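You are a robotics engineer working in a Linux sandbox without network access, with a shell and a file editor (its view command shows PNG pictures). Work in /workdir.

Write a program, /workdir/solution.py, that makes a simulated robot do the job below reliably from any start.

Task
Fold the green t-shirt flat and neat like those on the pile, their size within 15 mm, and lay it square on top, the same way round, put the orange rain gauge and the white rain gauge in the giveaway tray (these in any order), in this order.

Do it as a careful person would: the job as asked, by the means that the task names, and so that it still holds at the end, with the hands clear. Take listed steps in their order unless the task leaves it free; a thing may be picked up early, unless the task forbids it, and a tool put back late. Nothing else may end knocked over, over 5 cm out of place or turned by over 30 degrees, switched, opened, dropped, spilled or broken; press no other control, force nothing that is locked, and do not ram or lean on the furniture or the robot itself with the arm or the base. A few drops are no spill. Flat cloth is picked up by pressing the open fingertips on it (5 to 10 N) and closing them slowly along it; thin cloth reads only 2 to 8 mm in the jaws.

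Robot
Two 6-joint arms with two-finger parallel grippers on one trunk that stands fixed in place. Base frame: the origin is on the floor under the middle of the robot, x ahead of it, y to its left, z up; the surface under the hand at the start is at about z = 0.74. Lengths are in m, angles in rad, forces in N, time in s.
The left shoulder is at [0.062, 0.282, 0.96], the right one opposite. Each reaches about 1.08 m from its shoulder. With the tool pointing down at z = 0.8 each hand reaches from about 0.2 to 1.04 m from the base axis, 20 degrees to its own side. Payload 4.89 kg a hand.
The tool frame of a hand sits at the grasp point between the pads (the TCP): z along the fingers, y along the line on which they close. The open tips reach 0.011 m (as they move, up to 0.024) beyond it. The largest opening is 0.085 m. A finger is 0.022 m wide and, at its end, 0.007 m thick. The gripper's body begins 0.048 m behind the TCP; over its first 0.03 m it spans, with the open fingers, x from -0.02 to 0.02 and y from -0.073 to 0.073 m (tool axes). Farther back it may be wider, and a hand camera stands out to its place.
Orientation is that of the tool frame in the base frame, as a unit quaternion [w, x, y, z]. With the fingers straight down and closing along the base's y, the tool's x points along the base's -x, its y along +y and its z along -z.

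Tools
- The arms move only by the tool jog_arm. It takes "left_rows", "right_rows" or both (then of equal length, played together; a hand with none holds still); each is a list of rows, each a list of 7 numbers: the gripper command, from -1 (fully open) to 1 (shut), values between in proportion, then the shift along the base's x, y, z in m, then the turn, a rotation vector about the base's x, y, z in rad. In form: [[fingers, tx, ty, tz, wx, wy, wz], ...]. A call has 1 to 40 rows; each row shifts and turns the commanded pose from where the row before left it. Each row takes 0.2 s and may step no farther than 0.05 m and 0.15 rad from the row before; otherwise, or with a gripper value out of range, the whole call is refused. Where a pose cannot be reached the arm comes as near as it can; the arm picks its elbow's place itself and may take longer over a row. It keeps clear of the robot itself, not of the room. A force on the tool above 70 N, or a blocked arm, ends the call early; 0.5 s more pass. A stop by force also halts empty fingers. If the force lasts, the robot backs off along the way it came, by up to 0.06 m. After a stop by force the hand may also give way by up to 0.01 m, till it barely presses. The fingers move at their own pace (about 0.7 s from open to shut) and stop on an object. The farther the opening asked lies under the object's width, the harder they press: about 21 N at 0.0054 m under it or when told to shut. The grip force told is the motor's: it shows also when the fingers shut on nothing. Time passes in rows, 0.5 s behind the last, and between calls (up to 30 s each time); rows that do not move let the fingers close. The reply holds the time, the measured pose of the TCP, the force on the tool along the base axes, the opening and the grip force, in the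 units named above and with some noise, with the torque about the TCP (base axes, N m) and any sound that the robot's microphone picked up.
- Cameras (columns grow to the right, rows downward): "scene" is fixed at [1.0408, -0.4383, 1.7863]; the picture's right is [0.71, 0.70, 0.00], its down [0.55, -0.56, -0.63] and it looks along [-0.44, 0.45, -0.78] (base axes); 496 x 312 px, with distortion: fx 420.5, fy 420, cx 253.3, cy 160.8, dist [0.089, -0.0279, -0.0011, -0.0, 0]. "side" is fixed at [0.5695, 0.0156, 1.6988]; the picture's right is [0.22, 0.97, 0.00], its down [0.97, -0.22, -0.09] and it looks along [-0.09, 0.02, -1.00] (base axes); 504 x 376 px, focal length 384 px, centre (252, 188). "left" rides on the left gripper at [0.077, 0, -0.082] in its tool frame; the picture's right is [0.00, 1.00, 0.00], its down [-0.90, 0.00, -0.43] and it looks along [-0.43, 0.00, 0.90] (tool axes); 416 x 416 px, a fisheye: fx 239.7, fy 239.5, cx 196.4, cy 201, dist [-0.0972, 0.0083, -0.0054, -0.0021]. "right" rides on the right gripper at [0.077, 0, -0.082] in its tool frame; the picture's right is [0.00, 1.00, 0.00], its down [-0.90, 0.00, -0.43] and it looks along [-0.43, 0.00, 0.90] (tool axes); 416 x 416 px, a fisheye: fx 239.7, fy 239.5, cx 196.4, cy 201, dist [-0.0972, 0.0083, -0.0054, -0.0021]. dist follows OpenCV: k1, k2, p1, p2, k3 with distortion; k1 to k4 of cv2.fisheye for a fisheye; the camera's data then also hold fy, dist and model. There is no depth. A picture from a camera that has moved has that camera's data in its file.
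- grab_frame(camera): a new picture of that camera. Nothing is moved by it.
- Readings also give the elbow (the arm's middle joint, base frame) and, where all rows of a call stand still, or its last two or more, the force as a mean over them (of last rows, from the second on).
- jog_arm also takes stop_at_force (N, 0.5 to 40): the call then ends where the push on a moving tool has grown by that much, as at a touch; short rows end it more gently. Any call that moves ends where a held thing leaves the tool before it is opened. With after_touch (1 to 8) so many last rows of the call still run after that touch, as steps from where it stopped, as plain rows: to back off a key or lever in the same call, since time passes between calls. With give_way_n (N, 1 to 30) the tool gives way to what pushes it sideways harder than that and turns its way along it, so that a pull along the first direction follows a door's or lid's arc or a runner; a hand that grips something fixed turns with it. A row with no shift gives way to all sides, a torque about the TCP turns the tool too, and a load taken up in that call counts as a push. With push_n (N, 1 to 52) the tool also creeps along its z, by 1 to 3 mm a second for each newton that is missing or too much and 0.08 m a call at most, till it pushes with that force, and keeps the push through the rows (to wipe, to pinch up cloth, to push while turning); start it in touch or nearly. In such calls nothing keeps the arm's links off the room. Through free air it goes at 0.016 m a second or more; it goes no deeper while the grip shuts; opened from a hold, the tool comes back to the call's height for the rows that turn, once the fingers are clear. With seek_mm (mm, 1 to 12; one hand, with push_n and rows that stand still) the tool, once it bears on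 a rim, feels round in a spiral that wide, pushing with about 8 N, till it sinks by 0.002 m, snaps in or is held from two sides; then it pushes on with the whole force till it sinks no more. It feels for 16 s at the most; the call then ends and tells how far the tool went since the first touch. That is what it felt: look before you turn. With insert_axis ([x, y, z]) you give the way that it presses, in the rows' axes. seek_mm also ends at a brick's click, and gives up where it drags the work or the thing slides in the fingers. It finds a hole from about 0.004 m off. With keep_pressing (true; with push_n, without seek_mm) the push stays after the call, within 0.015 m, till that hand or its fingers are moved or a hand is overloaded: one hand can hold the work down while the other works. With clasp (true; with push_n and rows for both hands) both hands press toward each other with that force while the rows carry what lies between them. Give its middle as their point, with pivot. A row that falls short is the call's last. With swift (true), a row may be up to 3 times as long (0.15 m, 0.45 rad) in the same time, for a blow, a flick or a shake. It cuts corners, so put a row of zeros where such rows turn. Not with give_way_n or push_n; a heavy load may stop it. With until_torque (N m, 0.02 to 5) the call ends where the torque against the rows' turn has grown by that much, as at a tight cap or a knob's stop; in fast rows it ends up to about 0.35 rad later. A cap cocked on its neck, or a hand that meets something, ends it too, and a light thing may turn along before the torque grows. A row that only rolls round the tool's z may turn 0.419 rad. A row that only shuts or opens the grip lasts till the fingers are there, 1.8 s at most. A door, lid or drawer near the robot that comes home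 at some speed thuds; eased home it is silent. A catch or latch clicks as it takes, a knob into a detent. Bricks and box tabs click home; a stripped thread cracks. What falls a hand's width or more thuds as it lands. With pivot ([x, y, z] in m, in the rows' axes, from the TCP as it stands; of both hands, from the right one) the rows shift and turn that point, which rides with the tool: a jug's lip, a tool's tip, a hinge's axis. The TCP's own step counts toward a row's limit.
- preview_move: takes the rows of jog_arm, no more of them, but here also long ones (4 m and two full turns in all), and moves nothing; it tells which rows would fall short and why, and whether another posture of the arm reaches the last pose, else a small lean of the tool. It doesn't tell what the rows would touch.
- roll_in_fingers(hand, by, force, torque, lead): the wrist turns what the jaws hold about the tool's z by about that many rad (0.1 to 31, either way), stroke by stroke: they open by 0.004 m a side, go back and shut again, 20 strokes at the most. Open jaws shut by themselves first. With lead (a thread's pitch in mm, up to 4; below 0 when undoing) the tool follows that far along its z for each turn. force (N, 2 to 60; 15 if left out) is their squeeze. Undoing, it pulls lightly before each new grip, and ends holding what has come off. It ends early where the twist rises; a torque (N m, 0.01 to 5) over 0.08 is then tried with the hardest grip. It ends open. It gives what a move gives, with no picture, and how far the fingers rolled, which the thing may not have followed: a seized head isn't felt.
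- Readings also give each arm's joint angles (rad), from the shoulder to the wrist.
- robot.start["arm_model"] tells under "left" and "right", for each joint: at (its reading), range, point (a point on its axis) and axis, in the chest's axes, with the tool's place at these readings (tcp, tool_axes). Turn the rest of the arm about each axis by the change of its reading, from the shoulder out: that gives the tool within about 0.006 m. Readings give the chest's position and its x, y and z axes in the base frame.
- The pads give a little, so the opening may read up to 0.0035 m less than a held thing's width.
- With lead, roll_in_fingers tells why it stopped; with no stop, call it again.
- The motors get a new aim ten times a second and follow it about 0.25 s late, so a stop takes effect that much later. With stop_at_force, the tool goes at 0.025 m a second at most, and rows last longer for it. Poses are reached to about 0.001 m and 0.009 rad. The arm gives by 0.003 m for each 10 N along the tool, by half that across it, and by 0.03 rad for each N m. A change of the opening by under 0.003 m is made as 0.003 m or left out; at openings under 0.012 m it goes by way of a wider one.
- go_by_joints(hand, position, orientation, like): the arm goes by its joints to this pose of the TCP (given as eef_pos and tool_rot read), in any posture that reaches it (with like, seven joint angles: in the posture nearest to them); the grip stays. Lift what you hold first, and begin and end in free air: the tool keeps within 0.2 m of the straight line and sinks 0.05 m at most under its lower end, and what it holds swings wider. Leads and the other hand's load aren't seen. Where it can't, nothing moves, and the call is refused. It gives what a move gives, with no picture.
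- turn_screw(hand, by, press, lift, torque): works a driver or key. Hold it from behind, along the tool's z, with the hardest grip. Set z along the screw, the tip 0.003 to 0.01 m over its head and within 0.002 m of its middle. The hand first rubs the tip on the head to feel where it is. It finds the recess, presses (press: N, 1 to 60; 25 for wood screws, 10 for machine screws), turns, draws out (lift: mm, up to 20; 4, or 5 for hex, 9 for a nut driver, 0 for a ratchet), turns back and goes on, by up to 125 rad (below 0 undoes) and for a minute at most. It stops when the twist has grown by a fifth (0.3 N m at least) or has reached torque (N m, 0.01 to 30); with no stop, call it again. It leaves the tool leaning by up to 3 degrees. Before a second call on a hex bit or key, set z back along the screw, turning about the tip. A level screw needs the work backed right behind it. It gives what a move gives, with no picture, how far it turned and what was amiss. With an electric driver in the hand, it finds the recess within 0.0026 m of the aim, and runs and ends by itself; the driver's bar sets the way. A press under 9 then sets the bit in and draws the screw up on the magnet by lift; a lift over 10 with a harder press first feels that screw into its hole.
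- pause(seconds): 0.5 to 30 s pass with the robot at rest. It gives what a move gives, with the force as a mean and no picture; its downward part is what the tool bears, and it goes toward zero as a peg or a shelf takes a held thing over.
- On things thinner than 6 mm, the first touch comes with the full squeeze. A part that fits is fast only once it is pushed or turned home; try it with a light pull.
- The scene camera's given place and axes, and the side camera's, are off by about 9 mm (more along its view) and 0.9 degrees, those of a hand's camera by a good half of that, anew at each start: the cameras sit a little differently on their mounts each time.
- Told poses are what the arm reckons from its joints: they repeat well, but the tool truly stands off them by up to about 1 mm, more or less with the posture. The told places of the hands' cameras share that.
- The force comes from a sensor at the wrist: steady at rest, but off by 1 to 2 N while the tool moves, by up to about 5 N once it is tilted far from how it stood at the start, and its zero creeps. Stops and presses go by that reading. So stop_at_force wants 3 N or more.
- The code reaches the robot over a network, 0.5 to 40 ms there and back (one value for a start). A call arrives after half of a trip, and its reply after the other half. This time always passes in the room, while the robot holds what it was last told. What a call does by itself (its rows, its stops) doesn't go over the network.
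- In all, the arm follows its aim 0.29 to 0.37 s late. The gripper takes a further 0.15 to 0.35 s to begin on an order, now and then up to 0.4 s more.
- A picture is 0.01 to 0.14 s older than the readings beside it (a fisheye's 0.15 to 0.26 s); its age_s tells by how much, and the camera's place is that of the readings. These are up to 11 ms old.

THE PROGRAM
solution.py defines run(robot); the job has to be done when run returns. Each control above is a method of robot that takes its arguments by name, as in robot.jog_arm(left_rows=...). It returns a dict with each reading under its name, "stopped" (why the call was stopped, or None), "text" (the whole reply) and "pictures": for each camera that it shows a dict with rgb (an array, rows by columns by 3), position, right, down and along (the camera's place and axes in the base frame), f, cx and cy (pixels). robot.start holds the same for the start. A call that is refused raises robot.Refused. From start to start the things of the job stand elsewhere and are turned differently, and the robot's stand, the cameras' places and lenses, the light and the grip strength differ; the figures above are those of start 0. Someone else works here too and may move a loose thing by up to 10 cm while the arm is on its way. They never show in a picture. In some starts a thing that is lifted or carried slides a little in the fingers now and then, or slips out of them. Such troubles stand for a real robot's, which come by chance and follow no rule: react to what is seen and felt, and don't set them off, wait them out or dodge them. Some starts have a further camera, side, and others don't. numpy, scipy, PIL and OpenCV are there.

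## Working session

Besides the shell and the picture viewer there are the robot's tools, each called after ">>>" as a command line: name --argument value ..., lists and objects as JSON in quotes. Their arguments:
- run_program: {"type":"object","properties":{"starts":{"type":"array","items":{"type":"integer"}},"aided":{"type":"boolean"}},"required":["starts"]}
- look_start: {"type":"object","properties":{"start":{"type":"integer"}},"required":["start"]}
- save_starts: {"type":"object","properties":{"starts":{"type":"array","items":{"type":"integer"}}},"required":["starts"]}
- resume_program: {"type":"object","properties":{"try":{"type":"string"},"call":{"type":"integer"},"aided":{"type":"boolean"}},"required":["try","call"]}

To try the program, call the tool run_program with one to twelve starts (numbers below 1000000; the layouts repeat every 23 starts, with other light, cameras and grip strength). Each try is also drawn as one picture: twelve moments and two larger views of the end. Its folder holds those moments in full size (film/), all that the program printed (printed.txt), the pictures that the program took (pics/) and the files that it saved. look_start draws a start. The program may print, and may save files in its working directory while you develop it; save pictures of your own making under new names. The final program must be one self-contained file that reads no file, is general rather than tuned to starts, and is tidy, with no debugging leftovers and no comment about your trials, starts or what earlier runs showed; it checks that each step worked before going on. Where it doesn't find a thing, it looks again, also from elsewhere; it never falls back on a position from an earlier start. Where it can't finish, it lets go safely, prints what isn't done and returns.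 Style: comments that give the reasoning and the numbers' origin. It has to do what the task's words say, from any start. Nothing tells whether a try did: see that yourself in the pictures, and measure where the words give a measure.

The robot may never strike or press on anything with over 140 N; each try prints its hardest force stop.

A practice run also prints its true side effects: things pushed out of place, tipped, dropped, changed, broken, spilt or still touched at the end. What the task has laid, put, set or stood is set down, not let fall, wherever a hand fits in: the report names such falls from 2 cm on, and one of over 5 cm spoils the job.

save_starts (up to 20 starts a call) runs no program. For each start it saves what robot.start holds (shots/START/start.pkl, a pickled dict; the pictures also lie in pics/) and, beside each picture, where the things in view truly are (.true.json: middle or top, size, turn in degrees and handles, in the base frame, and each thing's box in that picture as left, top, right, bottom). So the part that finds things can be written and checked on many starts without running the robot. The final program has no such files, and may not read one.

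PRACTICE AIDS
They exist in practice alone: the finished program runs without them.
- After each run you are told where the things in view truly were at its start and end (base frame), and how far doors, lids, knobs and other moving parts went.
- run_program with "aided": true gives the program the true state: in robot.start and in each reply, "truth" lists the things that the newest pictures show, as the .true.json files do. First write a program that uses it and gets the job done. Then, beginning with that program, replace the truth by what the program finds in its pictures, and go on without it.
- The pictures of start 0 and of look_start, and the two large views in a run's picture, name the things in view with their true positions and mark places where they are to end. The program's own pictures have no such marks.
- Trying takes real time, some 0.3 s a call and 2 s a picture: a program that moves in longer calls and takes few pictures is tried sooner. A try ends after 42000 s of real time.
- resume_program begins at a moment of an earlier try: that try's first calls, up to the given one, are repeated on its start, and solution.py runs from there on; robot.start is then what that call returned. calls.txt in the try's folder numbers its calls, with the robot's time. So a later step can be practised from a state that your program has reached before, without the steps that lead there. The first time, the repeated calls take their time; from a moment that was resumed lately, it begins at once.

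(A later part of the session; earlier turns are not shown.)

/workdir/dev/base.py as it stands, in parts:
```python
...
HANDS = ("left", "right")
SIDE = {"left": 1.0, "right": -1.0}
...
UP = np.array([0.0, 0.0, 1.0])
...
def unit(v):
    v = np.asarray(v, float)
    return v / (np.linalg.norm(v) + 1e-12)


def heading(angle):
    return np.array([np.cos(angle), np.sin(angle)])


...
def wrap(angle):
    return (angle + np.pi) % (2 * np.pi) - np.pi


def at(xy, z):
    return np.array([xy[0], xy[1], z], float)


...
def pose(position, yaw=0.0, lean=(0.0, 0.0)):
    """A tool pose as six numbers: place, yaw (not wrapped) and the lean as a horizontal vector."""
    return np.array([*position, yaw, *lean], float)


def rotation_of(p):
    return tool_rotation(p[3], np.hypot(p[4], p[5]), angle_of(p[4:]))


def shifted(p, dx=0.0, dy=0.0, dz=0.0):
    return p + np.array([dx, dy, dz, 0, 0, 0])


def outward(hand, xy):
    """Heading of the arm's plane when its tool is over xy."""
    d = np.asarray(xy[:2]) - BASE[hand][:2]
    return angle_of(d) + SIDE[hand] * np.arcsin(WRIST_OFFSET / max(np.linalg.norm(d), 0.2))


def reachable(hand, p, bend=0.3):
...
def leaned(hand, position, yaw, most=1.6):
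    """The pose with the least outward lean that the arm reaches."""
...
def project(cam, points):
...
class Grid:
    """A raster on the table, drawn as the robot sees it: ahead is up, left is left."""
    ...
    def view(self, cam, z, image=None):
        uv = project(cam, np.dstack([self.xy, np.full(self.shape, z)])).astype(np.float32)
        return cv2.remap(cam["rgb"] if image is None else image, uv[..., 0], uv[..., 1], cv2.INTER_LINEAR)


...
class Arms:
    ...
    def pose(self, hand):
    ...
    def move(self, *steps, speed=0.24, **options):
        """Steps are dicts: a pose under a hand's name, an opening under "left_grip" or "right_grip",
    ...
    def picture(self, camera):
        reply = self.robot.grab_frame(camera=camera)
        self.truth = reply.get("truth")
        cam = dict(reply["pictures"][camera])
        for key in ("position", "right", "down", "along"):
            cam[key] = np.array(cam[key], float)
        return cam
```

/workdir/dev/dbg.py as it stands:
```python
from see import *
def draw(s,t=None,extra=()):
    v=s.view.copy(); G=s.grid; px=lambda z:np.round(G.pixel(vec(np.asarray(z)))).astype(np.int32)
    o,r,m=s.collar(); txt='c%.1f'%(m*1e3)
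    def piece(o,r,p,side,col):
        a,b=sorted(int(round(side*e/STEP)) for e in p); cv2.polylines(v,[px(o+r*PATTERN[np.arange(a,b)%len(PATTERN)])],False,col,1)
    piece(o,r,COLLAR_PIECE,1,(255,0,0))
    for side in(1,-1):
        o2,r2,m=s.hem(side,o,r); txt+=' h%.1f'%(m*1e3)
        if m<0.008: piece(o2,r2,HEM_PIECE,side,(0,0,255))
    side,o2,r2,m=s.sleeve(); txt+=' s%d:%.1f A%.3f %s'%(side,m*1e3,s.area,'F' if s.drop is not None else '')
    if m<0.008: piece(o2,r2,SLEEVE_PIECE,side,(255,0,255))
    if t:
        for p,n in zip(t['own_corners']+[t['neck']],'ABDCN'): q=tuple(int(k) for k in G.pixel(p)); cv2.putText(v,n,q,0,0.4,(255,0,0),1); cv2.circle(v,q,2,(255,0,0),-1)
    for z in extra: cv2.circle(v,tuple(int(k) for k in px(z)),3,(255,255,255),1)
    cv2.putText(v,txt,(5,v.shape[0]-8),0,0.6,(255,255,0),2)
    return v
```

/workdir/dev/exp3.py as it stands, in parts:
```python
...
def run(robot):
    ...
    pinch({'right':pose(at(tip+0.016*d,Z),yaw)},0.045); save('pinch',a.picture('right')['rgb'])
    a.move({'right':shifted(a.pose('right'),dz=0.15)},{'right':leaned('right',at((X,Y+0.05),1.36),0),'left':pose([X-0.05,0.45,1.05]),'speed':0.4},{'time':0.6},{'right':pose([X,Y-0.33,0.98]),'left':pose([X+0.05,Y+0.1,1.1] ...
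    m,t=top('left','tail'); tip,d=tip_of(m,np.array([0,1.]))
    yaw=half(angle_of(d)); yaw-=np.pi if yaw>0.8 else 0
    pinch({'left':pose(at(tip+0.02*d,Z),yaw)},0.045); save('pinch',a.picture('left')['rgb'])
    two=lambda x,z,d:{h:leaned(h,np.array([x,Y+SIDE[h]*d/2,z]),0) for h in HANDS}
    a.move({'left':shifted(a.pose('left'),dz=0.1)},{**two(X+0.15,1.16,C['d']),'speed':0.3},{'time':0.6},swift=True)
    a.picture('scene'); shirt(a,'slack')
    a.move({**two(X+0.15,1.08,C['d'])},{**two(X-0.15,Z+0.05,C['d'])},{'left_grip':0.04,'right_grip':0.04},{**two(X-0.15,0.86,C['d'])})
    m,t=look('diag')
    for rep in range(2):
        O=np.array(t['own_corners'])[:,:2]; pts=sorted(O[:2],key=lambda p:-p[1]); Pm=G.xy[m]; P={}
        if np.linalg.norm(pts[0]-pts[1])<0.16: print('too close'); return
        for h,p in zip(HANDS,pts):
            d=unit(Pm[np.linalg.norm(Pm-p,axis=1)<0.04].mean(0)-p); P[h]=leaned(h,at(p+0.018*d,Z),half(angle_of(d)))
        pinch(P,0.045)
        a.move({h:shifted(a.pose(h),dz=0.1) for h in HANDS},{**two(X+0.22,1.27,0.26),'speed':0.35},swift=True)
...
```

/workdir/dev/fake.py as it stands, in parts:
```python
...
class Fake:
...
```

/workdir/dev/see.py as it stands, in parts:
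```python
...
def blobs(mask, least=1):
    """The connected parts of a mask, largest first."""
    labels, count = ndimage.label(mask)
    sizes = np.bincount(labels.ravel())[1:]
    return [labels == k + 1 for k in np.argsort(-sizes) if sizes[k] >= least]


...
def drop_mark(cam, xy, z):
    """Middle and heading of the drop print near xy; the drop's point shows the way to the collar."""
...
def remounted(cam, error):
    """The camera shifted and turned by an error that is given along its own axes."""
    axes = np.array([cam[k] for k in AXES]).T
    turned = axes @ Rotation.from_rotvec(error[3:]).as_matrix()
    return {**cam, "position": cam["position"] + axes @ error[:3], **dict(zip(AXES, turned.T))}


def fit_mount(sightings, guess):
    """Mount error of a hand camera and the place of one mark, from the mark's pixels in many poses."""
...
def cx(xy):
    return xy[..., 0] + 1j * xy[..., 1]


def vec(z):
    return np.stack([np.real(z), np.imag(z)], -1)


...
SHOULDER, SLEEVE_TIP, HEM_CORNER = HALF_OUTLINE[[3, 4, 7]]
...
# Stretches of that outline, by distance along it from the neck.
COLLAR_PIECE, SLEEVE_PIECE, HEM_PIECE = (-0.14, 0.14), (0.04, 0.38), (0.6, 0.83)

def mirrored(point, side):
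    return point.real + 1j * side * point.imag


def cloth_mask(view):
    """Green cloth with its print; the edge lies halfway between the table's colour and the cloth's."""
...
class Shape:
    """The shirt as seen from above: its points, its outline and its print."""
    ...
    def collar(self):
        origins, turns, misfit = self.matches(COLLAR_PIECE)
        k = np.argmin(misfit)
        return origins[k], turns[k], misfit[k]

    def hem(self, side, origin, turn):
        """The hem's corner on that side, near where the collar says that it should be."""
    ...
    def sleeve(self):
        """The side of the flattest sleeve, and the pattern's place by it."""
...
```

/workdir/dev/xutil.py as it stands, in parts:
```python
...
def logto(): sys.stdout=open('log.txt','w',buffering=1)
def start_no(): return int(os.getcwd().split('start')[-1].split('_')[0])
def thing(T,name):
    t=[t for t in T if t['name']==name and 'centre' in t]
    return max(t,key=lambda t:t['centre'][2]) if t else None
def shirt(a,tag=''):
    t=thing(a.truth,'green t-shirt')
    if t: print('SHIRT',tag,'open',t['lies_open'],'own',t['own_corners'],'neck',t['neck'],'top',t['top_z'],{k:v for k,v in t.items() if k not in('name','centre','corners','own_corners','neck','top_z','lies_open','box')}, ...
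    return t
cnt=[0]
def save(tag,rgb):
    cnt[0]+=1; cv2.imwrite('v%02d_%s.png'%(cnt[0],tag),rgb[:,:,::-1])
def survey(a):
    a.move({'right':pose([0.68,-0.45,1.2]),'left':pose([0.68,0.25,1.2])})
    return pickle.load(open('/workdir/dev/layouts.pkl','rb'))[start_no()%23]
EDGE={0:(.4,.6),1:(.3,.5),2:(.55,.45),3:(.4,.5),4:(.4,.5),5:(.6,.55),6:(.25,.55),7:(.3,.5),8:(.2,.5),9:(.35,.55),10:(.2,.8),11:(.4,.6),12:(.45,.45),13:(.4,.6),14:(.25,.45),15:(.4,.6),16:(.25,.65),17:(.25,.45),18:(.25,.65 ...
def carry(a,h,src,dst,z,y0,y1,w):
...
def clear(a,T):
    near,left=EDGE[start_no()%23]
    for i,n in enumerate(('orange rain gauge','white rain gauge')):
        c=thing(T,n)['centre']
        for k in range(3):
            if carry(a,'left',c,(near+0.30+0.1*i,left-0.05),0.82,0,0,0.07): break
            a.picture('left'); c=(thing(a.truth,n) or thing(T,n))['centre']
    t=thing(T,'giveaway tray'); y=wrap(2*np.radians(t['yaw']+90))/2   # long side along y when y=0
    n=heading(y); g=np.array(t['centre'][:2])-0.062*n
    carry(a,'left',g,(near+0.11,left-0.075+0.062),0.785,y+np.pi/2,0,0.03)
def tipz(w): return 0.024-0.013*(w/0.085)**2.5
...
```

View /workdir/tmp/m.png

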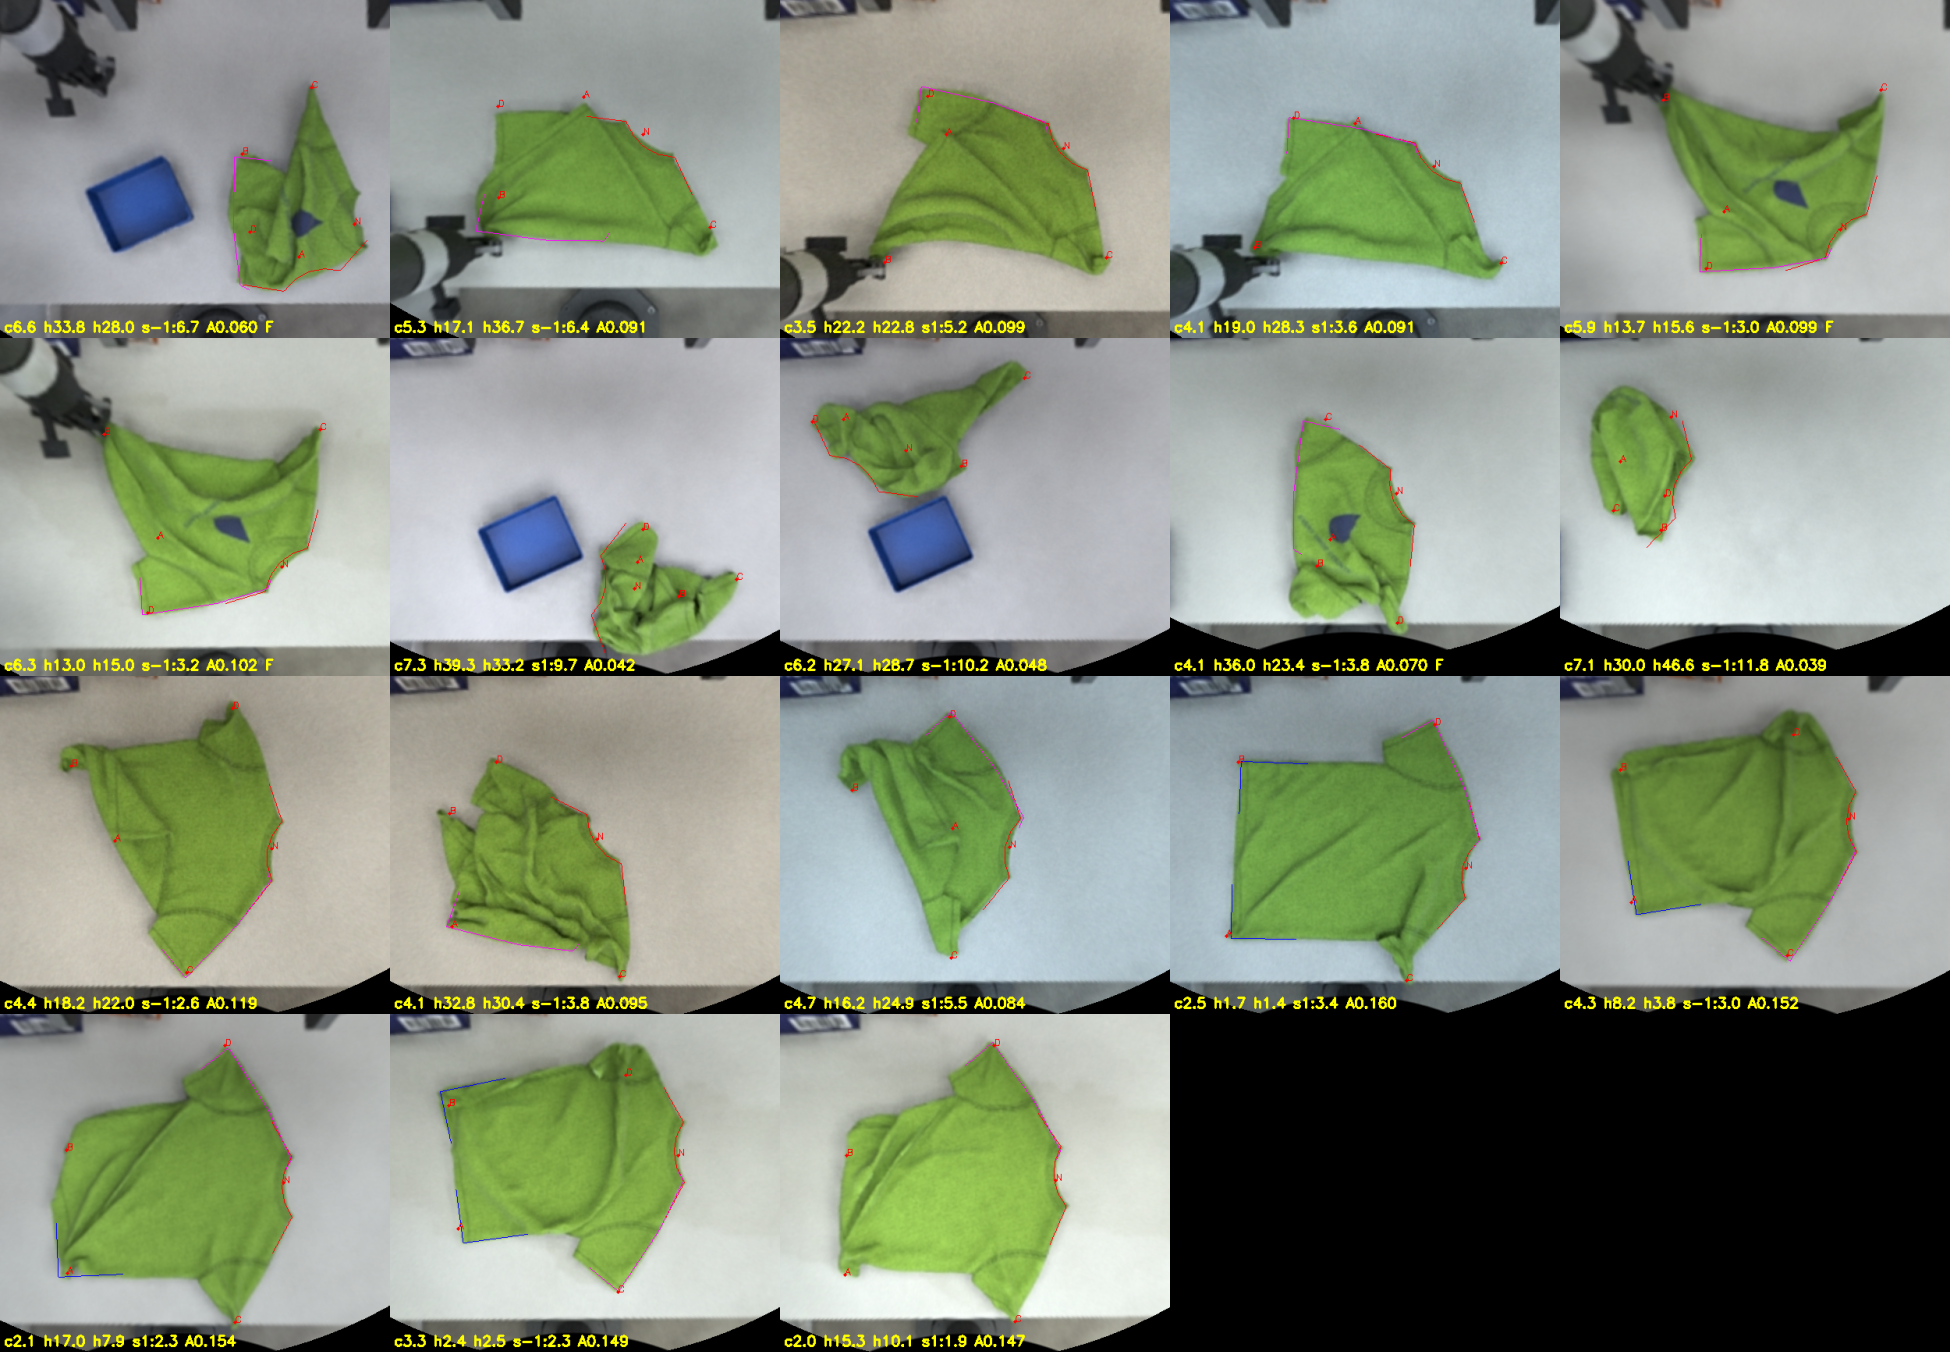

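```bash
cd /workdir; grep -v SHIRT runs/012_start9/log.txt | tail -12 | cut -c1-230; grep -B1 "SHIRT hang" runs/012_start9/log.txt runs/012_start55/log.txt | cut -c1-260
```

```text
  jog t=123.3 (1.8, real 32) l [ 0.459  0.206  0.854  0.16   0.002 -0.004] F[ 0.2 -0.2 -0.1] w0.0300 r [ 0.639 -0.052  0.854  0.168 -0.001  0.006] F[ 0.1 -0.7  0. ] w0.0304 
  jog t=125.6 (2.3, real 5) l [ 0.57   0.42   1.05   0.002  0.    -0.002] F[-0.3  0.   0.1] w0.0300 r [ 0.66  -0.001  1.1   -0.004 -0.002 -0.008] F[ 0.2  0.6 -0.3] w0.0852 
  jog t=130.5 (4.9, real 47) l [0.65  0.216 0.767 0.166 0.002 0.002] F[ 0.3 -2.1  7.2] w0.0040 r [0.476 0.19  0.768 0.16  0.33  0.059] F[-0.3  1.1  8.1] w0.0048 
  jog t=134.5 (4.0, real 60) l [ 0.71  -0.146  0.789  0.161  0.044 -0.244] F[ 0.  -0.4  0.4] w0.0040 r [ 0.536 -0.173  0.788  0.164  0.328  0.055] F[ 0.4  0.6 -0.7] w0.0048 
  jog t=136.4 (1.9, real 32) l [ 0.71  -0.146  0.868  0.161  0.044 -0.244] F[-0.3 -0.2 -0.6] w0.0348 r [ 0.536 -0.174  0.868  0.164  0.326  0.055] F[-0.3 -0.1 -1.4] w0.0348 
  jog t=138.9 (2.5, real 8) l [ 0.57   0.42   1.051  0.     0.    -0.008] F[-0.6 -0.2 -0.1] w0.0348 r [ 0.659 -0.     1.1   -0.002  0.     0.002] F[ 0.2 -1.  -0.2] w0.0852 
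turn -1.4558894336574941 yaw 0.16434578718169046
  jog t=143.9 (5.0, real 110) r [ 0.628 -0.024  0.775  0.168  0.01  -0.001] F[-0.1 -2.9 16.6] w0.0136 
  jog t=149.4 (5.5, real 152) r [ 0.682 -0.617  1.085 -1.291 -0.004  0.008] F[-0.3 -0.4 -0.8] w0.0120 
  jog t=152.8 (3.4, real 69) r [ 0.474 -0.678  0.843 -1.291  0.013  0.   ] F[2.9 1.4 4.1] w0.0120 
  jog t=155.5 (2.7, real 43) r [ 0.473 -0.678  0.922 -1.291  0.002  0.003] F[-0.2 -0.5 -0.6] w0.0604 
  jog t=157.9 (2.4, real 7) r [ 0.622 -0.65   1.12  -0.004 -0.002  0.004] F[ 0.2  0.  -0.3] w0.0852 
runs/012_start9/log.txt-  jog t=71.9 (4.0, real 98) l [ 0.289  0.089  1.279 -0.    -0.002  0.   ] F[-0.5 -0.4 -0.5] w0.0036 r [ 0.378 -0.231  1.277  0.     0.002 -0.004] F[-0.1  0.  -0.7] w0.0036 
runs/012_start9/log.txt:SHIRT hang open 0.17 own [[0.311, 0.154, 0.987], [0.295, 0.09, 1.258], [0.356, -0.232, 1.263], [0.431, -0.079, 0.788]] neck [0.386, -0.253, 1.011] top 1.274 {}
--
runs/012_start9/log.txt-  jog t=90.4 (3.8, real 63) l [ 0.951  0.09   1.276 -0.004  0.813 -0.183] F[ 0.4 -1.2 -0.1] w0.0036 r [ 0.861 -0.23   1.276 -0.006  0.394  0.019] F[ 0.2  0.2 -3. ] w0.0032 
runs/012_start9/log.txt:SHIRT hang open 0.15 own [[0.958, 0.083, 1.246], [0.936, 0.126, 1.021], [0.926, -0.06, 0.813], [0.847, -0.23, 1.257]] neck [0.888, -0.247, 1.025] top 1.286 {}
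--
runs/012_start55/log.txt-  jog t=79.4 (4.9, real 82) l [0.289 0.09  1.279 0.    0.006 0.   ] F[-0.6 -1.  -0.1] w0.0033 r [ 0.378 -0.231  1.275  0.002 -0.008 -0.004] F[ 0.6  0.  -0.2] w0.0044 
runs/012_start55/log.txt:SHIRT hang open 0.16 own [[0.279, 0.146, 0.978], [0.287, 0.09, 1.255], [0.355, -0.236, 1.257], [0.387, -0.082, 0.781]] neck [0.374, -0.258, 1.008] top 1.276 {}
--
runs/012_start55/log.txt-  jog t=98.8 (4.1, real 57) l [ 0.951  0.09   1.276  0.004  0.816 -0.179] F[-0.3 -2.4  0.3] w0.0044 r [ 0.86  -0.231  1.276  0.     0.399  0.024] F[0.9 0.5 0.4] w0.0044 
runs/012_start55/log.txt:SHIRT hang open 0.13 own [[0.952, 0.087, 1.263], [0.937, 0.143, 0.996], [0.919, -0.094, 0.794], [0.847, -0.231, 1.252]] neck [0.866, -0.261, 1.02] top 1.282 {}
```

View /workdir/runs/012_start9/film.png

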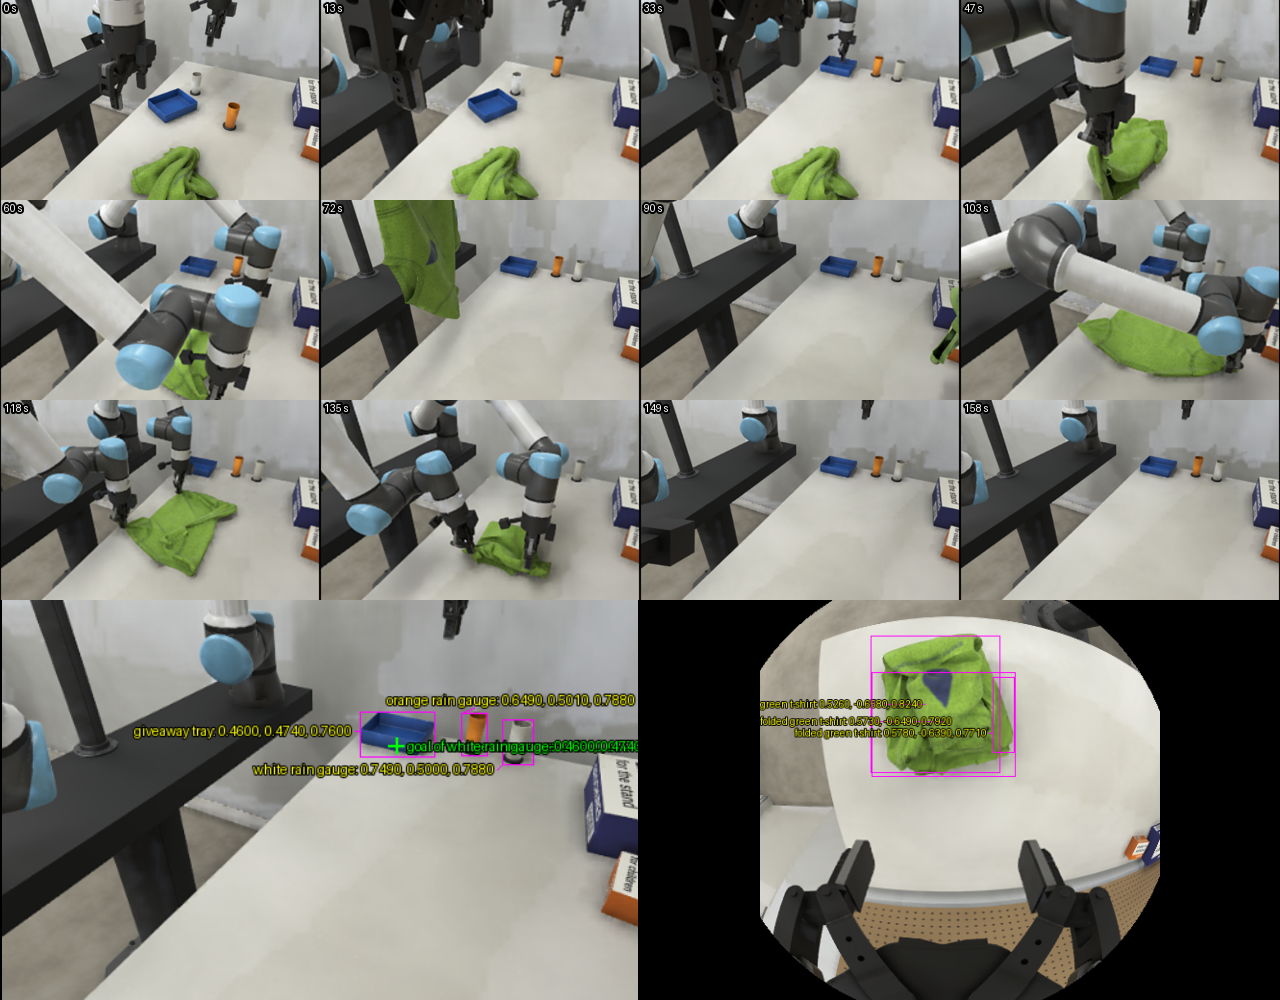

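```bash
cd /workdir; sed -i 's/COLLAR_PIECE, SLEEVE_PIECE, HEM_PIECE = (-0.14, 0.14), (0.04, 0.38), (0.6, 0.83)/COLLAR_PIECE, SLEEVE_PIECE, HEM_PIECE = (-0.11, 0.11), (-0.075, 0.37), (0.62, 0.81)/' dev/see.py
cat > dev/rig.py <<'EOF'
"""Development stand-ins: rigid things by truth, calibration, logging."""
from xutil import *
from dbg import *
STILL={'time':0.4}
def calibrate(a,P):
    out=outward('right',P); cams=[]
    for yaw,lo,ls,dist,bx,by in [(1.7,0.7,0,0.45,0,0),(1.7,0.3,0,0.25,0,-0.4),(0,0.35,0,0.4,0.6,-0.2),(0,0.3,0.5,0.25,0,-0.2),(0,0.7,0,0.35,0,-0.75),(0,0.3,-0.5,0.25,0,-0.2),(0,0.35,0,0.4,-0.6,-0.2),(-1.7,0.3,0,0.25,0,-0.4),(-1.7,0.7,0,0.45,0,0)]:
        p=pose([0,0,0],out+yaw,lo*heading(out)+ls*heading(out+np.pi/2))
        ray=unit(np.array([-0.43,0,0.9])+bx*np.array([0,1,0])+by*np.array([-0.9,0,-0.43]))
        p[:3]=P-rotation_of(p).apply(np.array([0.077,0,-0.082])+dist*ray)
        if reachable('right',p) and p[2]>0.89: a.move({'right':p},STILL,speed=0.5,swift=True); cams.append(a.picture('right'))
    e=np.zeros(6)
    for it in range(2):
        M=[(c,drop_mark(remounted(c,e),P[:2],P[2])) for c in cams]; M=[(c,m) for c,m in M if m]
        e,P,r=fit_mount([(c,project(remounted(c,e),at(m[0],P[2]))) for c,m in M],P)
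    u=np.mean([cx(m[1]) for c,m in M]); u=u/abs(u)*np.exp(-0.023j); c=cx(P)+u*(0.027-0.005j)
    print('CAL',e,r,c,np.degrees(np.angle(u))); return e,c,u
def clear2(a,T):
    near,left=EDGE[start_no()%23]; h='left'
    def fresh(n,z):
        t=thing(T,n)
        for k in range(4):
            a.move({h:leaned(h,at(t['centre'],z),0),'left_grip':0.075},speed=0.4,swift=True); a.picture(h); t2=thing(a.truth,n) or t
            if np.linalg.norm(np.subtract(t2['centre'],t['centre']))<0.005: break
            t=t2
        return t2
    for i,n in enumerate(('orange rain gauge','white rain gauge')):
        a.move({h:leaned(h,at(thing(T,n)['centre'],1.0),0)},speed=0.4,swift=True)
        for k in range(3):
            if carry(a,h,fresh(n,0.89)['centre'],(near+0.23+0.075*i,left-0.04),0.82,0,0,0.075) and not a.state['stopped']: break
    for k in range(3):
        a.move({h:leaned(h,at(thing(T,'giveaway tray')['centre'],1.0),0)},speed=0.4,swift=True)
        t=fresh('giveaway tray',0.89); T.append({**t,'centre':[*t['centre'][:2],0.76+1e-4*(k+1)]})
        if t['centre'][1]>left-0.1: break
        y=wrap(2*np.radians(t['yaw']+90))/2; g=np.array(t['centre'][:2])-0.062*heading(y)
        p,q=pose(at(g,0.778),y+np.pi/2),pose([near+0.09,left-0.07-0.062,0.778],0)
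        if y>0: q[3]=np.pi*0.999
        else: q[1]+=0.124
        if y>0: p[3]-=np.pi; q[3]=0
        a.move({h:shifted(p,dz=0.08),'left_grip':0.035},{h:p,'speed':0.1},{'left_grip':0})
        st=a.move({h:shifted(q,dz=0.002)},{h:q}); a.move({'left_grip':0.035},{h:shifted(a.pose(h),dz=0.2)})
        if not st: break
EOF
cat > solution.py <<'EOF'
import sys; sys.path.insert(0,'/workdir/dev')
from rig import *
CFG={9:dict(tilt=0.0,ease=0.01,T=1,lift=0.14,end=0.030),32:dict(tilt=0.05,ease=0.01,T=2,lift=0.14,end=0.035),55:dict(tilt=0.09,ease=0.02,T=4,lift=0.11,end=0.030),
     21:dict(tilt=0.05,ease=0.02,T=1,lift=0.17,end=0.030),26:dict(tilt=0.0,ease=0.02,T=5,lift=0.14,end=0.027),44:dict(tilt=0.05,ease=0.0,T=6,lift=0.14,end=0.030)}
def half(y): return wrap(2*y)/2
def P3(z,h): return np.array([z.real,z.imag,h])
def U(z): return z/abs(z)
def run(robot):
    logto(); a=Arms(robot); S=start_no(); near,left=EDGE[S%23]; C=CFG[S]
    T=list(survey(a)); e,pile,pu=calibrate(a,at(thing(T,'folded green t-shirt')['centre'],0.8))
    a.move({'right':pose([0.55,-0.5,1.15])},speed=0.5,swift=True); clear2(a,T)
    X=near+0.25; Y=-0.02; G=Grid(near-0.05,near+0.65,-0.45,0.4,0.0015)
    def top(h,tag,z=0.744,G=G):
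        cam=a.picture(h); t=shirt(a,tag); cam=remounted(cam,e) if h=='right' else cam; v=G.view(cam,z)
        m=cloth_mask(v)
        if tag!='pile': m&=np.abs(cx(G.xy)-pile)>0.19
        s=Shape(G,v,blobs(m)[0]); save(tag,draw(s,t)); pickle.dump((cam,t),open('c%02d_%s.pkl'%(cnt[0],tag),'wb')); return s
    def look(tag,c=None,z=1.13,keep=False,h=0.744):
        c=complex(X-0.02,Y) if c is None else c
        a.move({**({} if keep else {'left':pose([X-0.05,Y+0.42,1.02])}),'right':leaned('right',P3(c,z),0),'right_grip':0.085,'speed':0.5},STILL,swift=True)
        return top('right',tag,h)
    def closing(h,c):
        y=half(np.angle(c)-np.pi/2)
        return y-SIDE[h]*np.pi if SIDE[h]*y>0.9 else y
    def gp(h,p,c): return leaned(h,P3(p,Z),closing(h,c))
    def pinch(P,w=0.045,extra=0.0):
        g=lambda w:{h+'_grip':w for h in P}; d=0.0225 if w<0.055 else tipz(w)+0.002
        ax=lambda p,d:shifted(p,*(-d*rotation_of(p).apply(UP)))
        a.move({**{h:shifted(ax(p,d),dz=0.10) for h,p in P.items()},**g(w),'speed':0.45},{h:shifted(ax(p,d),dz=0.018+extra) for h,p in P.items()},{**{h:shifted(ax(p,d),dz=extra) for h,p in P.items()},'time':0.4},
               *([{**{h:shifted(ax(p,0.0225),dz=extra) for h,p in P.items()},**g(0.045),'time':0.4}] if w>=0.055 else []),g(0),swift=True)
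    def release(H,w=0.04,up=0.09):
        a.move({h+'_grip':w for h in H},{**{h:shifted(a.pose(h),dz=0.03) for h in H},'speed':0.15},{**{h:shifted(a.pose(h),dz=up) for h in H},'speed':0.4},swift=True)
    def both(E,dz,z,yaw=None,dh=0): return {h:leaned(h,P3(E[h]+dz,z+dh*(h=='right')),a.pose(h)[3] if yaw is None else yaw) for h in E}
    c=cx(np.array(thing(T,'green t-shirt')['centre']))
    s=look('heap',c+0.02,1.05); Q=s.line[s.line.imag>s.middle.imag]; tip,d=s.tip(U(Q[np.argmax(abs(Q-s.middle))]-s.middle))
    pinch({'right':gp('right',tip+0.016*d,1j*d)})
    a.move({'right':shifted(a.pose('right'),dz=0.15)},{'right':leaned('right',at((X,Y+0.05),1.36),0),'left':pose([X-0.05,0.45,1.05]),'speed':0.4},{'time':0.6},{'right':pose([X,Y-0.33,0.98]),'left':pose([X+0.05,Y+0.1,1.1]),'speed':0.3},{'time':0.2},swift=True)
    s=top('left','tail'); tip,d=s.tip(1j)
    pinch({'left':gp('left',tip+0.02*d,1j*d)})
    E={h:complex(X+0.16,Y-0.05+SIDE[h]*0.21) for h in HANDS}
    a.move({'left':shifted(a.pose('left'),dz=0.1)},{**both(E,-0.33,1.14,0),'speed':0.3},{'time':0.4},both(E,-0.33,1.08,0),{**both(E,0,Z+0.05,0),'speed':0.25},swift=True)
    release(['right'])
    s=look('diag',complex(X-0.05,-0.12),1.17,keep=True)
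    side,o,r,m=s.sleeve(); print('sleeve',side,m)
    tip,d=s.tip(r*mirrored(U(-0.1+1j),side)) if m<0.008 else s.tip(U(-1+0.7j))
    if m<0.008:
        q=o+r*mirrored(SLEEVE_TIP,side); L=s.line[abs(s.line-q)<0.03]; tip=L[np.argmax((L/(r*mirrored(U(0.1+1j),side))).real)]; d=U(s.points[abs(s.points-tip)<0.04].mean()-tip)
    pinch({'right':gp('right',tip+0.018*d,1j*d)})
    def hang_lay(E,way,depth,span,ease,tilt=0,yaw=None,end=0.035,stretch=True):
        mid=(E['left']+E['right'])/2; w=U(E['left']-E['right']); F=lambda d:{h:mid+SIDE[h]*w*np.sqrt(d*d-tilt*tilt)/2 for h in HANDS}
        back=-way*(depth+0.03); z=Z+depth+0.05-tilt/2
        a.move({h:shifted(a.pose(h),*vec(0.2*(mid+back-cx(a.pose('left')+a.pose('right'))/2)),0.1) for h in HANDS},{**both(F(span),back,z,yaw,tilt),'speed':0.3},*([] if stretch else [{'time':0.4}]),swift=True)
        if stretch:
            a.move(both(F(span+0.09),back,z,yaw,tilt),stop_at_force=3); span=np.linalg.norm((a.pose('left')-a.pose('right'))[:3])-ease; print('span',span)
        save('hang',a.picture('scene')['rgb']); shirt(a,'hang')
        first=both(F(span),back,z-0.03,yaw,tilt); tilt=0
        a.move(first,both(F(span),-0.07*way,Z+0.075,yaw),{**both(F(span),0,Z+end,yaw),'speed':0.12}); release(HANDS,0.035)
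    W=lambda z:complex(X,Y-0.239)-1j*z
    hang_lay({'left':W(-0.465-0.155j),'right':W(-0.135-0.247j)},-1,0.5,0.325,C['ease'],C['tilt'],0)
    s=look('rough'); FOLD=0.104
    def marks(s,side):
        o,r,m=s.collar(); o2,r2,m2=s.hem(side,o,r); print('marks',side,m,m2)
        q=o+r*mirrored(-0.0253+FOLD*1j,side); near_=s.line[abs(s.line-q)<0.03]; off=(near_-q)/r; k=np.argmin(abs(off.imag))
        return {'right':(q+r*(off[k].real-0.015),1j*r),'left':(o2+r2*mirrored(-0.478+0.013+FOLD*1j,side),1j*r2)},m2<0.005
    side=1; M,ok=marks(s,1)
    if s.drop is None: print('NO FRONT')
    if not ok:
        o,r,m=s.collar(); tip,d=s.tip(r*U(-1+1j)); M['left']=(tip+0.02*d,1j*d); q=o+r*(-0.062+0.14j); M['right']=(q,1j*r)
        pinch({h:gp(h,*M[h]) for h in HANDS}); hang_lay({'left':W(-0.465+0.155j),'right':W(-0.062+0.14j)},1,0.4,0.35,0.01)
        s=look('rough'); side=-1; M,ok=marks(s,-1)
        if not ok: return
    pinch({h:gp(h,*M[h]) for h in HANDS},0.04)
    E={'left':W(-0.466+side*FOLD*1j),'right':W(-0.039+side*FOLD*1j)}
    for h in HANDS: print('yaw',h,a.pose(h)[3])
    hang_lay(E,side,0.36,0.427,0,end=C['end'],stretch=False)
    s=look('tuck1'); M,ok=marks(s,-side)
    pinch({h:gp(h,*M[h]) for h in HANDS},0.04)
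    w=U(M['left'][0]-M['right'][0]); mid=(M['left'][0]+M['right'][0])/2; E={h:mid+SIDE[h]*w*max(0.427,abs(M['left'][0]-M['right'][0]))/2 for h in HANDS}; out=-side*w*-1j; H=C['lift']
    a.move(both(E,-0.03*out,Z+0.08),both(E,-(H-0.02)*out,Z+0.024+H),{'time':0.4},both(E,-0.035*out,Z+0.055),{**both(E,0,Z+C['end']),'speed':0.1},speed=0.2); release(HANDS,0.035)
    s=look('tuck2',h=0.747,z=1.1)
    def rect(s,u):
        (c,wh,ang)=cv2.minAreaRect((vec(s.line)*1e3).astype('f4')); r=np.exp(1j*np.radians(ang)); r*=1j**np.round(np.angle(u/r)/(np.pi/2)); Q=s.line/r
        lo,hi=complex(Q.real.min(),Q.imag.min()),complex(Q.real.max(),Q.imag.max()); print('RECT',hi-lo,'fill',s.area/((hi-lo).real*(hi-lo).imag)); return r*(lo+hi)/2,r,hi-lo
    c,u,size=rect(s,-1j); V=C['T']
    if V!=5:
        k=size.imag/2-0.022; n=1j*u
        pinch({'left':gp('left',c+k*n,u),'right':pose(P3(c-k*n,Z),closing('right',u),0.33*vec(n))},0.05,0.003)
        P={h:a.pose(h) for h in HANDS}; mv=lambda l,z:{h:shifted(P[h],*vec(u*l+SIDE[h]*n*0.002),z) for h in HANDS}
        a.move(mv(0.03,0.1),mv(0.1,0.26),{'time':0.4},mv(0.1,0.22),mv(-0.1,0.045),{**mv(-0.15,0.012),'speed':0.1},speed=0.2); release(HANDS,0.04)
        s=look('half',c-0.03*u,h=0.75,z=1.05); c,u,size=rect(s,u)
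        if V==6: g=c+u*(size.real/2-0.035)
        else: g=c-u*(size.real/2-(0.028 if V==2 else 0.018))
    else: g=c
    cl=1j*u if V==4 else u; yaw=closing('right',cl); turn=np.angle(pu/u)
    if abs(yaw+turn)>2.4: yaw-=np.pi
    pinch({'right':pose(P3(g,Z),yaw)},{2:0.075,5:0.075,4:0.04}.get(V,0.054),0 if V==5 else 0.003); p=a.pose('right')
    way=-1 if V==6 else 1; f=pile-way*pu*(0.09 if V==6 else 0.108); q=lambda k,z:leaned('right',P3(f+k*way*pu,0.802+z),yaw+turn)
    spy=pose([0.45,0.0,1.0],np.angle(pile-0.45),1.1*vec(U(pile-0.45)))
    body=u*way*(V!=5)
    a.move({'right':shifted(p,*vec(body*0.04),0.1)},{'right':shifted(p,*vec(body*0.15),0.31)},{'right':q(0.22,0.29)},{'left':spy,'speed':0.4},speed=0.2,swift=True)
    save('carry',a.picture('left')['rgb']); shirt(a,'carry')
    a.move({'right':q(0.215,0.245)},{'right':q(0.11,0.14)},speed=0.15); save('carry',a.picture('left')['rgb'])
    a.move({'right':q(0.03,0.065)},{'right':q(0,0.04),'speed':0.1},speed=0.15); save('carry',a.picture('left')['rgb']); release(['right'],0.05)
    a.move({'right':leaned('right',P3(pile+0.05,1.1),0),'right_grip':0.085,'speed':0.4},STILL,swift=True)
    s=top('right','pile',0.812,Grid(pile.real-0.2,pile.real+0.2,pile.imag-0.24,pile.imag+0.24,0.001)); rect(s,pu)
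EOF
cat > tmp/t5.py <<'EOF'
import sys,os; sys.path[:0]=['/workdir','/workdir/dev']
from fake import *
import solution, base, xutil, see, cv2
for S in solution.CFG:
    os.makedirs(f'/tmp/f_start{S}',exist_ok=True); os.chdir(f'/tmp/f_start{S}')
    near=xutil.EDGE[S%23][0]; X=near+0.25; T=pickle.load(open('/workdir/dev/layouts.pkl','rb'))[S%23]; pt=xutil.thing(T,'folded green t-shirt')
    solution.calibrate=lambda a,P:(np.zeros(6),complex(*pt['centre'][:2]),np.exp(1j*np.radians(pt['yaw']+90)))
    def pic(s,c):
        cam=dict(position=np.array([X,-0.2,1.74]),right=np.array([0,-1,0.]),down=np.array([-1,0,0.]),along=np.array([0,0,-1.]),f=500,cx=400,cy=400)
        im=np.full((800,800,3),128,'u1'); tag=sys._getframe(3).f_locals.get('tag')
        Z=see.PATTERN
        if tag in('tuck2','half'): Z=Z.real.clip(-0.48 if tag=='tuck2' else -0.24,0)+1j*Z.imag.clip(-.105,.105)
        Z=complex(X,-0.26)-1j*Z
        if tag=='pile': Z=Z-Z.mean()+complex(*pt['centre'][:2])
        cv2.fillPoly(im,[base.project(cam,np.c_[Z.real,Z.imag,0.744+0*Z.real]).astype('i4')],(100,160,40)); cam['rgb']=im
        return dict(pictures={c:cam},truth=[t for t in T if t['name']!='green t-shirt'])
    f=Fake(S,pic); solution.run(f); print(S,f.s['clock'],file=sys.stderr)
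EOF
python tmp/t5.py; grep -v jog /tmp/f_start9/log.txt; tail -32 /tmp/f_start9/log.txt | cut -c1-200
```

```text
sleeve 1 0.000665082415952396
span 0.405
marks 1 0.000572013863677838 0.0007776507330636338
NO FRONT
yaw left -1.5582282181617526
yaw right 1.5713286018896586
marks -1 0.000572013863677838 0.0008578969166762431
RECT (0.4756142461983475+0.2099999999999999j) fill 0.9851846551868181
RECT (0.2386543619419657+0.2099999999999999j) fill 0.962988594473354
RECT (0.399+0.4339364668850275j) fill 0.8070028602080938
  jog t=59.7 (0.7, real 0) l [ 0.985  0.241  1.29  -0.     0.839 -0.041] F[0. 0. 0.] w0.0050 r [ 0.873 -0.159  1.29   0.     0.514  0.079] F[0. 0. 0.] w0.0050 
span 0.405
  jog t=64.0 (4.3, real 0) l [ 0.453  0.236  0.775  0.     0.    -0.   ] F[0. 0. 0.] w0.0050 r [ 0.345 -0.154  0.775  0.     0.     0.   ] F[0. 0. 0.] w0.0050 
  jog t=65.3 (1.3, real 0) l [ 0.453  0.236  0.865  0.     0.    -0.   ] F[0. 0. 0.] w0.0350 r [ 0.345 -0.154  0.865  0.     0.     0.   ] F[0. 0. 0.] w0.0350 
  jog t=67.0 (1.7, real 0) l [ 0.55  0.4   1.02  0.    0.   -0.  ] F[0. 0. 0.] w0.0350 r [ 0.58 -0.02  1.13  0.    0.    0.  ] F[0. 0. 0.] w0.0850 
marks 1 0.000572013863677838 0.0007776507330636338
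NO FRONT
  jog t=69.3 (2.3, real 0) l [ 0.704  0.205  0.762 -1.558 -0.    -0.   ] F[0. 0. 0.] w0.0050 r [ 0.705 -0.219  0.762  1.571 -0.     0.   ] F[0. 0. 0.] w0.0050 
yaw left -1.5582282181617526
yaw right 1.5713286018896586
  jog t=72.4 (3.1, real 0) l [ 0.314  0.207  1.15  -1.558 -0.    -0.   ] F[0. 0. 0.] w0.0050 r [ 0.314 -0.22   1.15   1.571 -0.     0.   ] F[0. 0. 0.] w0.0050 
  jog t=75.9 (3.5, real 0) l [ 0.704  0.207  0.77  -1.558 -0.    -0.   ] F[0. 0. 0.] w0.0050 r [ 0.704 -0.22   0.77   1.571 -0.     0.   ] F[0. 0. 0.] w0.0050 
  jog t=77.2 (1.3, real 0) l [ 0.704  0.207  0.86  -1.558 -0.    -0.   ] F[0. 0. 0.] w0.0350 r [ 0.704 -0.22   0.86   1.571 -0.     0.   ] F[0. 0. 0.] w0.0350 
  jog t=78.9 (1.7, real 0) l [ 0.55  0.4   1.02  0.    0.   -0.  ] F[0. 0. 0.] w0.0350 r [ 0.58 -0.02  1.13 -0.    0.    0.  ] F[0. 0. 0.] w0.0850 
marks -1 0.000572013863677838 0.0008578969166762431
  jog t=81.2 (2.3, real 0) l [ 0.497  0.205  0.762 -1.566 -0.    -0.   ] F[0. 0. 0.] w0.0050 r [ 0.497 -0.219  0.762  1.571 -0.     0.   ] F[0. 0. 0.] w0.0050 
  jog t=84.7 (3.5, real 0) l [ 0.497  0.206  0.77  -1.566 -0.    -0.   ] F[0. 0. 0.] w0.0050 r [ 0.497 -0.221  0.77   1.571 -0.     0.   ] F[0. 0. 0.] w0.0050 
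  jog t=86.0 (1.3, real 0) l [ 0.497  0.206  0.86  -1.566 -0.    -0.   ] F[0. 0. 0.] w0.0350 r [ 0.497 -0.221  0.86   1.571 -0.     0.   ] F[0. 0. 0.] w0.0350 
  jog t=87.7 (1.7, real 0) l [ 0.55  0.4   1.02 -0.    0.   -0.  ] F[0. 0. 0.] w0.0350 r [ 0.58 -0.02  1.1  -0.    0.    0.  ] F[0. 0. 0.] w0.0850 
RECT (0.4756142461983475+0.2099999999999999j) fill 0.9851846551868181
  jog t=90.4 (2.7, real 0) l [ 0.684 -0.021  0.766 -0.     0.    -0.   ] F[0. 0. 0.] w0.0050 r [ 0.511 -0.021  0.764  0.     0.33   0.   ] F[0. 0. 0.] w0.0050 
  jog t=95.3 (4.9, real 0) l [ 0.686  0.129  0.778 -0.     0.    -0.   ] F[0. 0. 0.] w0.0050 r [0.509 0.129 0.776 0.    0.33  0.   ] F[0. 0. 0.] w0.0050 
  jog t=96.6 (1.3, real 0) l [ 0.686  0.129  0.867 -0.     0.    -0.   ] F[0. 0. 0.] w0.0400 r [0.509 0.129 0.866 0.    0.33  0.   ] F[0. 0. 0.] w0.0400 
  jog t=98.3 (1.7, real 0) l [ 0.55  0.4   1.02  0.    0.   -0.  ] F[0. 0. 0.] w0.0400 r [ 0.601  0.009  1.05  -0.     0.     0.   ] F[0. 0. 0.] w0.0850 
RECT (0.2386543619419657+0.2099999999999999j) fill 0.962988594473354
  jog t=100.4 (2.1, real 0) r [ 0.601 -0.038  0.766  0.     0.     0.   ] F[0. 0. 0.] w0.0050 
  jog t=106.1 (5.7, real 0) l [ 0.45   0.     1.    -1.383  0.205 -1.081] F[0. 0. 0.] w0.0400 r [ 0.681 -0.618  1.092  1.85  -0.     0.   ] F[0. 0. 0.] w0.0050 
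  jog t=108.0 (1.9, real 0) r [ 0.575 -0.648  0.942  1.85  -0.     0.   ] F[0. 0. 0.] w0.0050 
  jog t=109.7 (1.7, real 0) r [ 0.469 -0.679  0.842  1.85  -0.     0.   ] F[0. 0. 0.] w0.0050 
  jog t=111.0 (1.3, real 0) r [ 0.469 -0.679  0.932  1.85  -0.     0.   ] F[0. 0. 0.] w0.0500 
  jog t=112.9 (1.9, real 0) r [ 0.623 -0.649  1.1    0.     0.     0.   ] F[0. 0. 0.] w0.0850 
RECT (0.399+0.4339364668850275j) fill 0.80700286020809389 112.90000000000002
32 113.30000000000003
55 112.50000000000001
21 112.10000000000002
26 104.50000000000001
44 112.90000000000002
```

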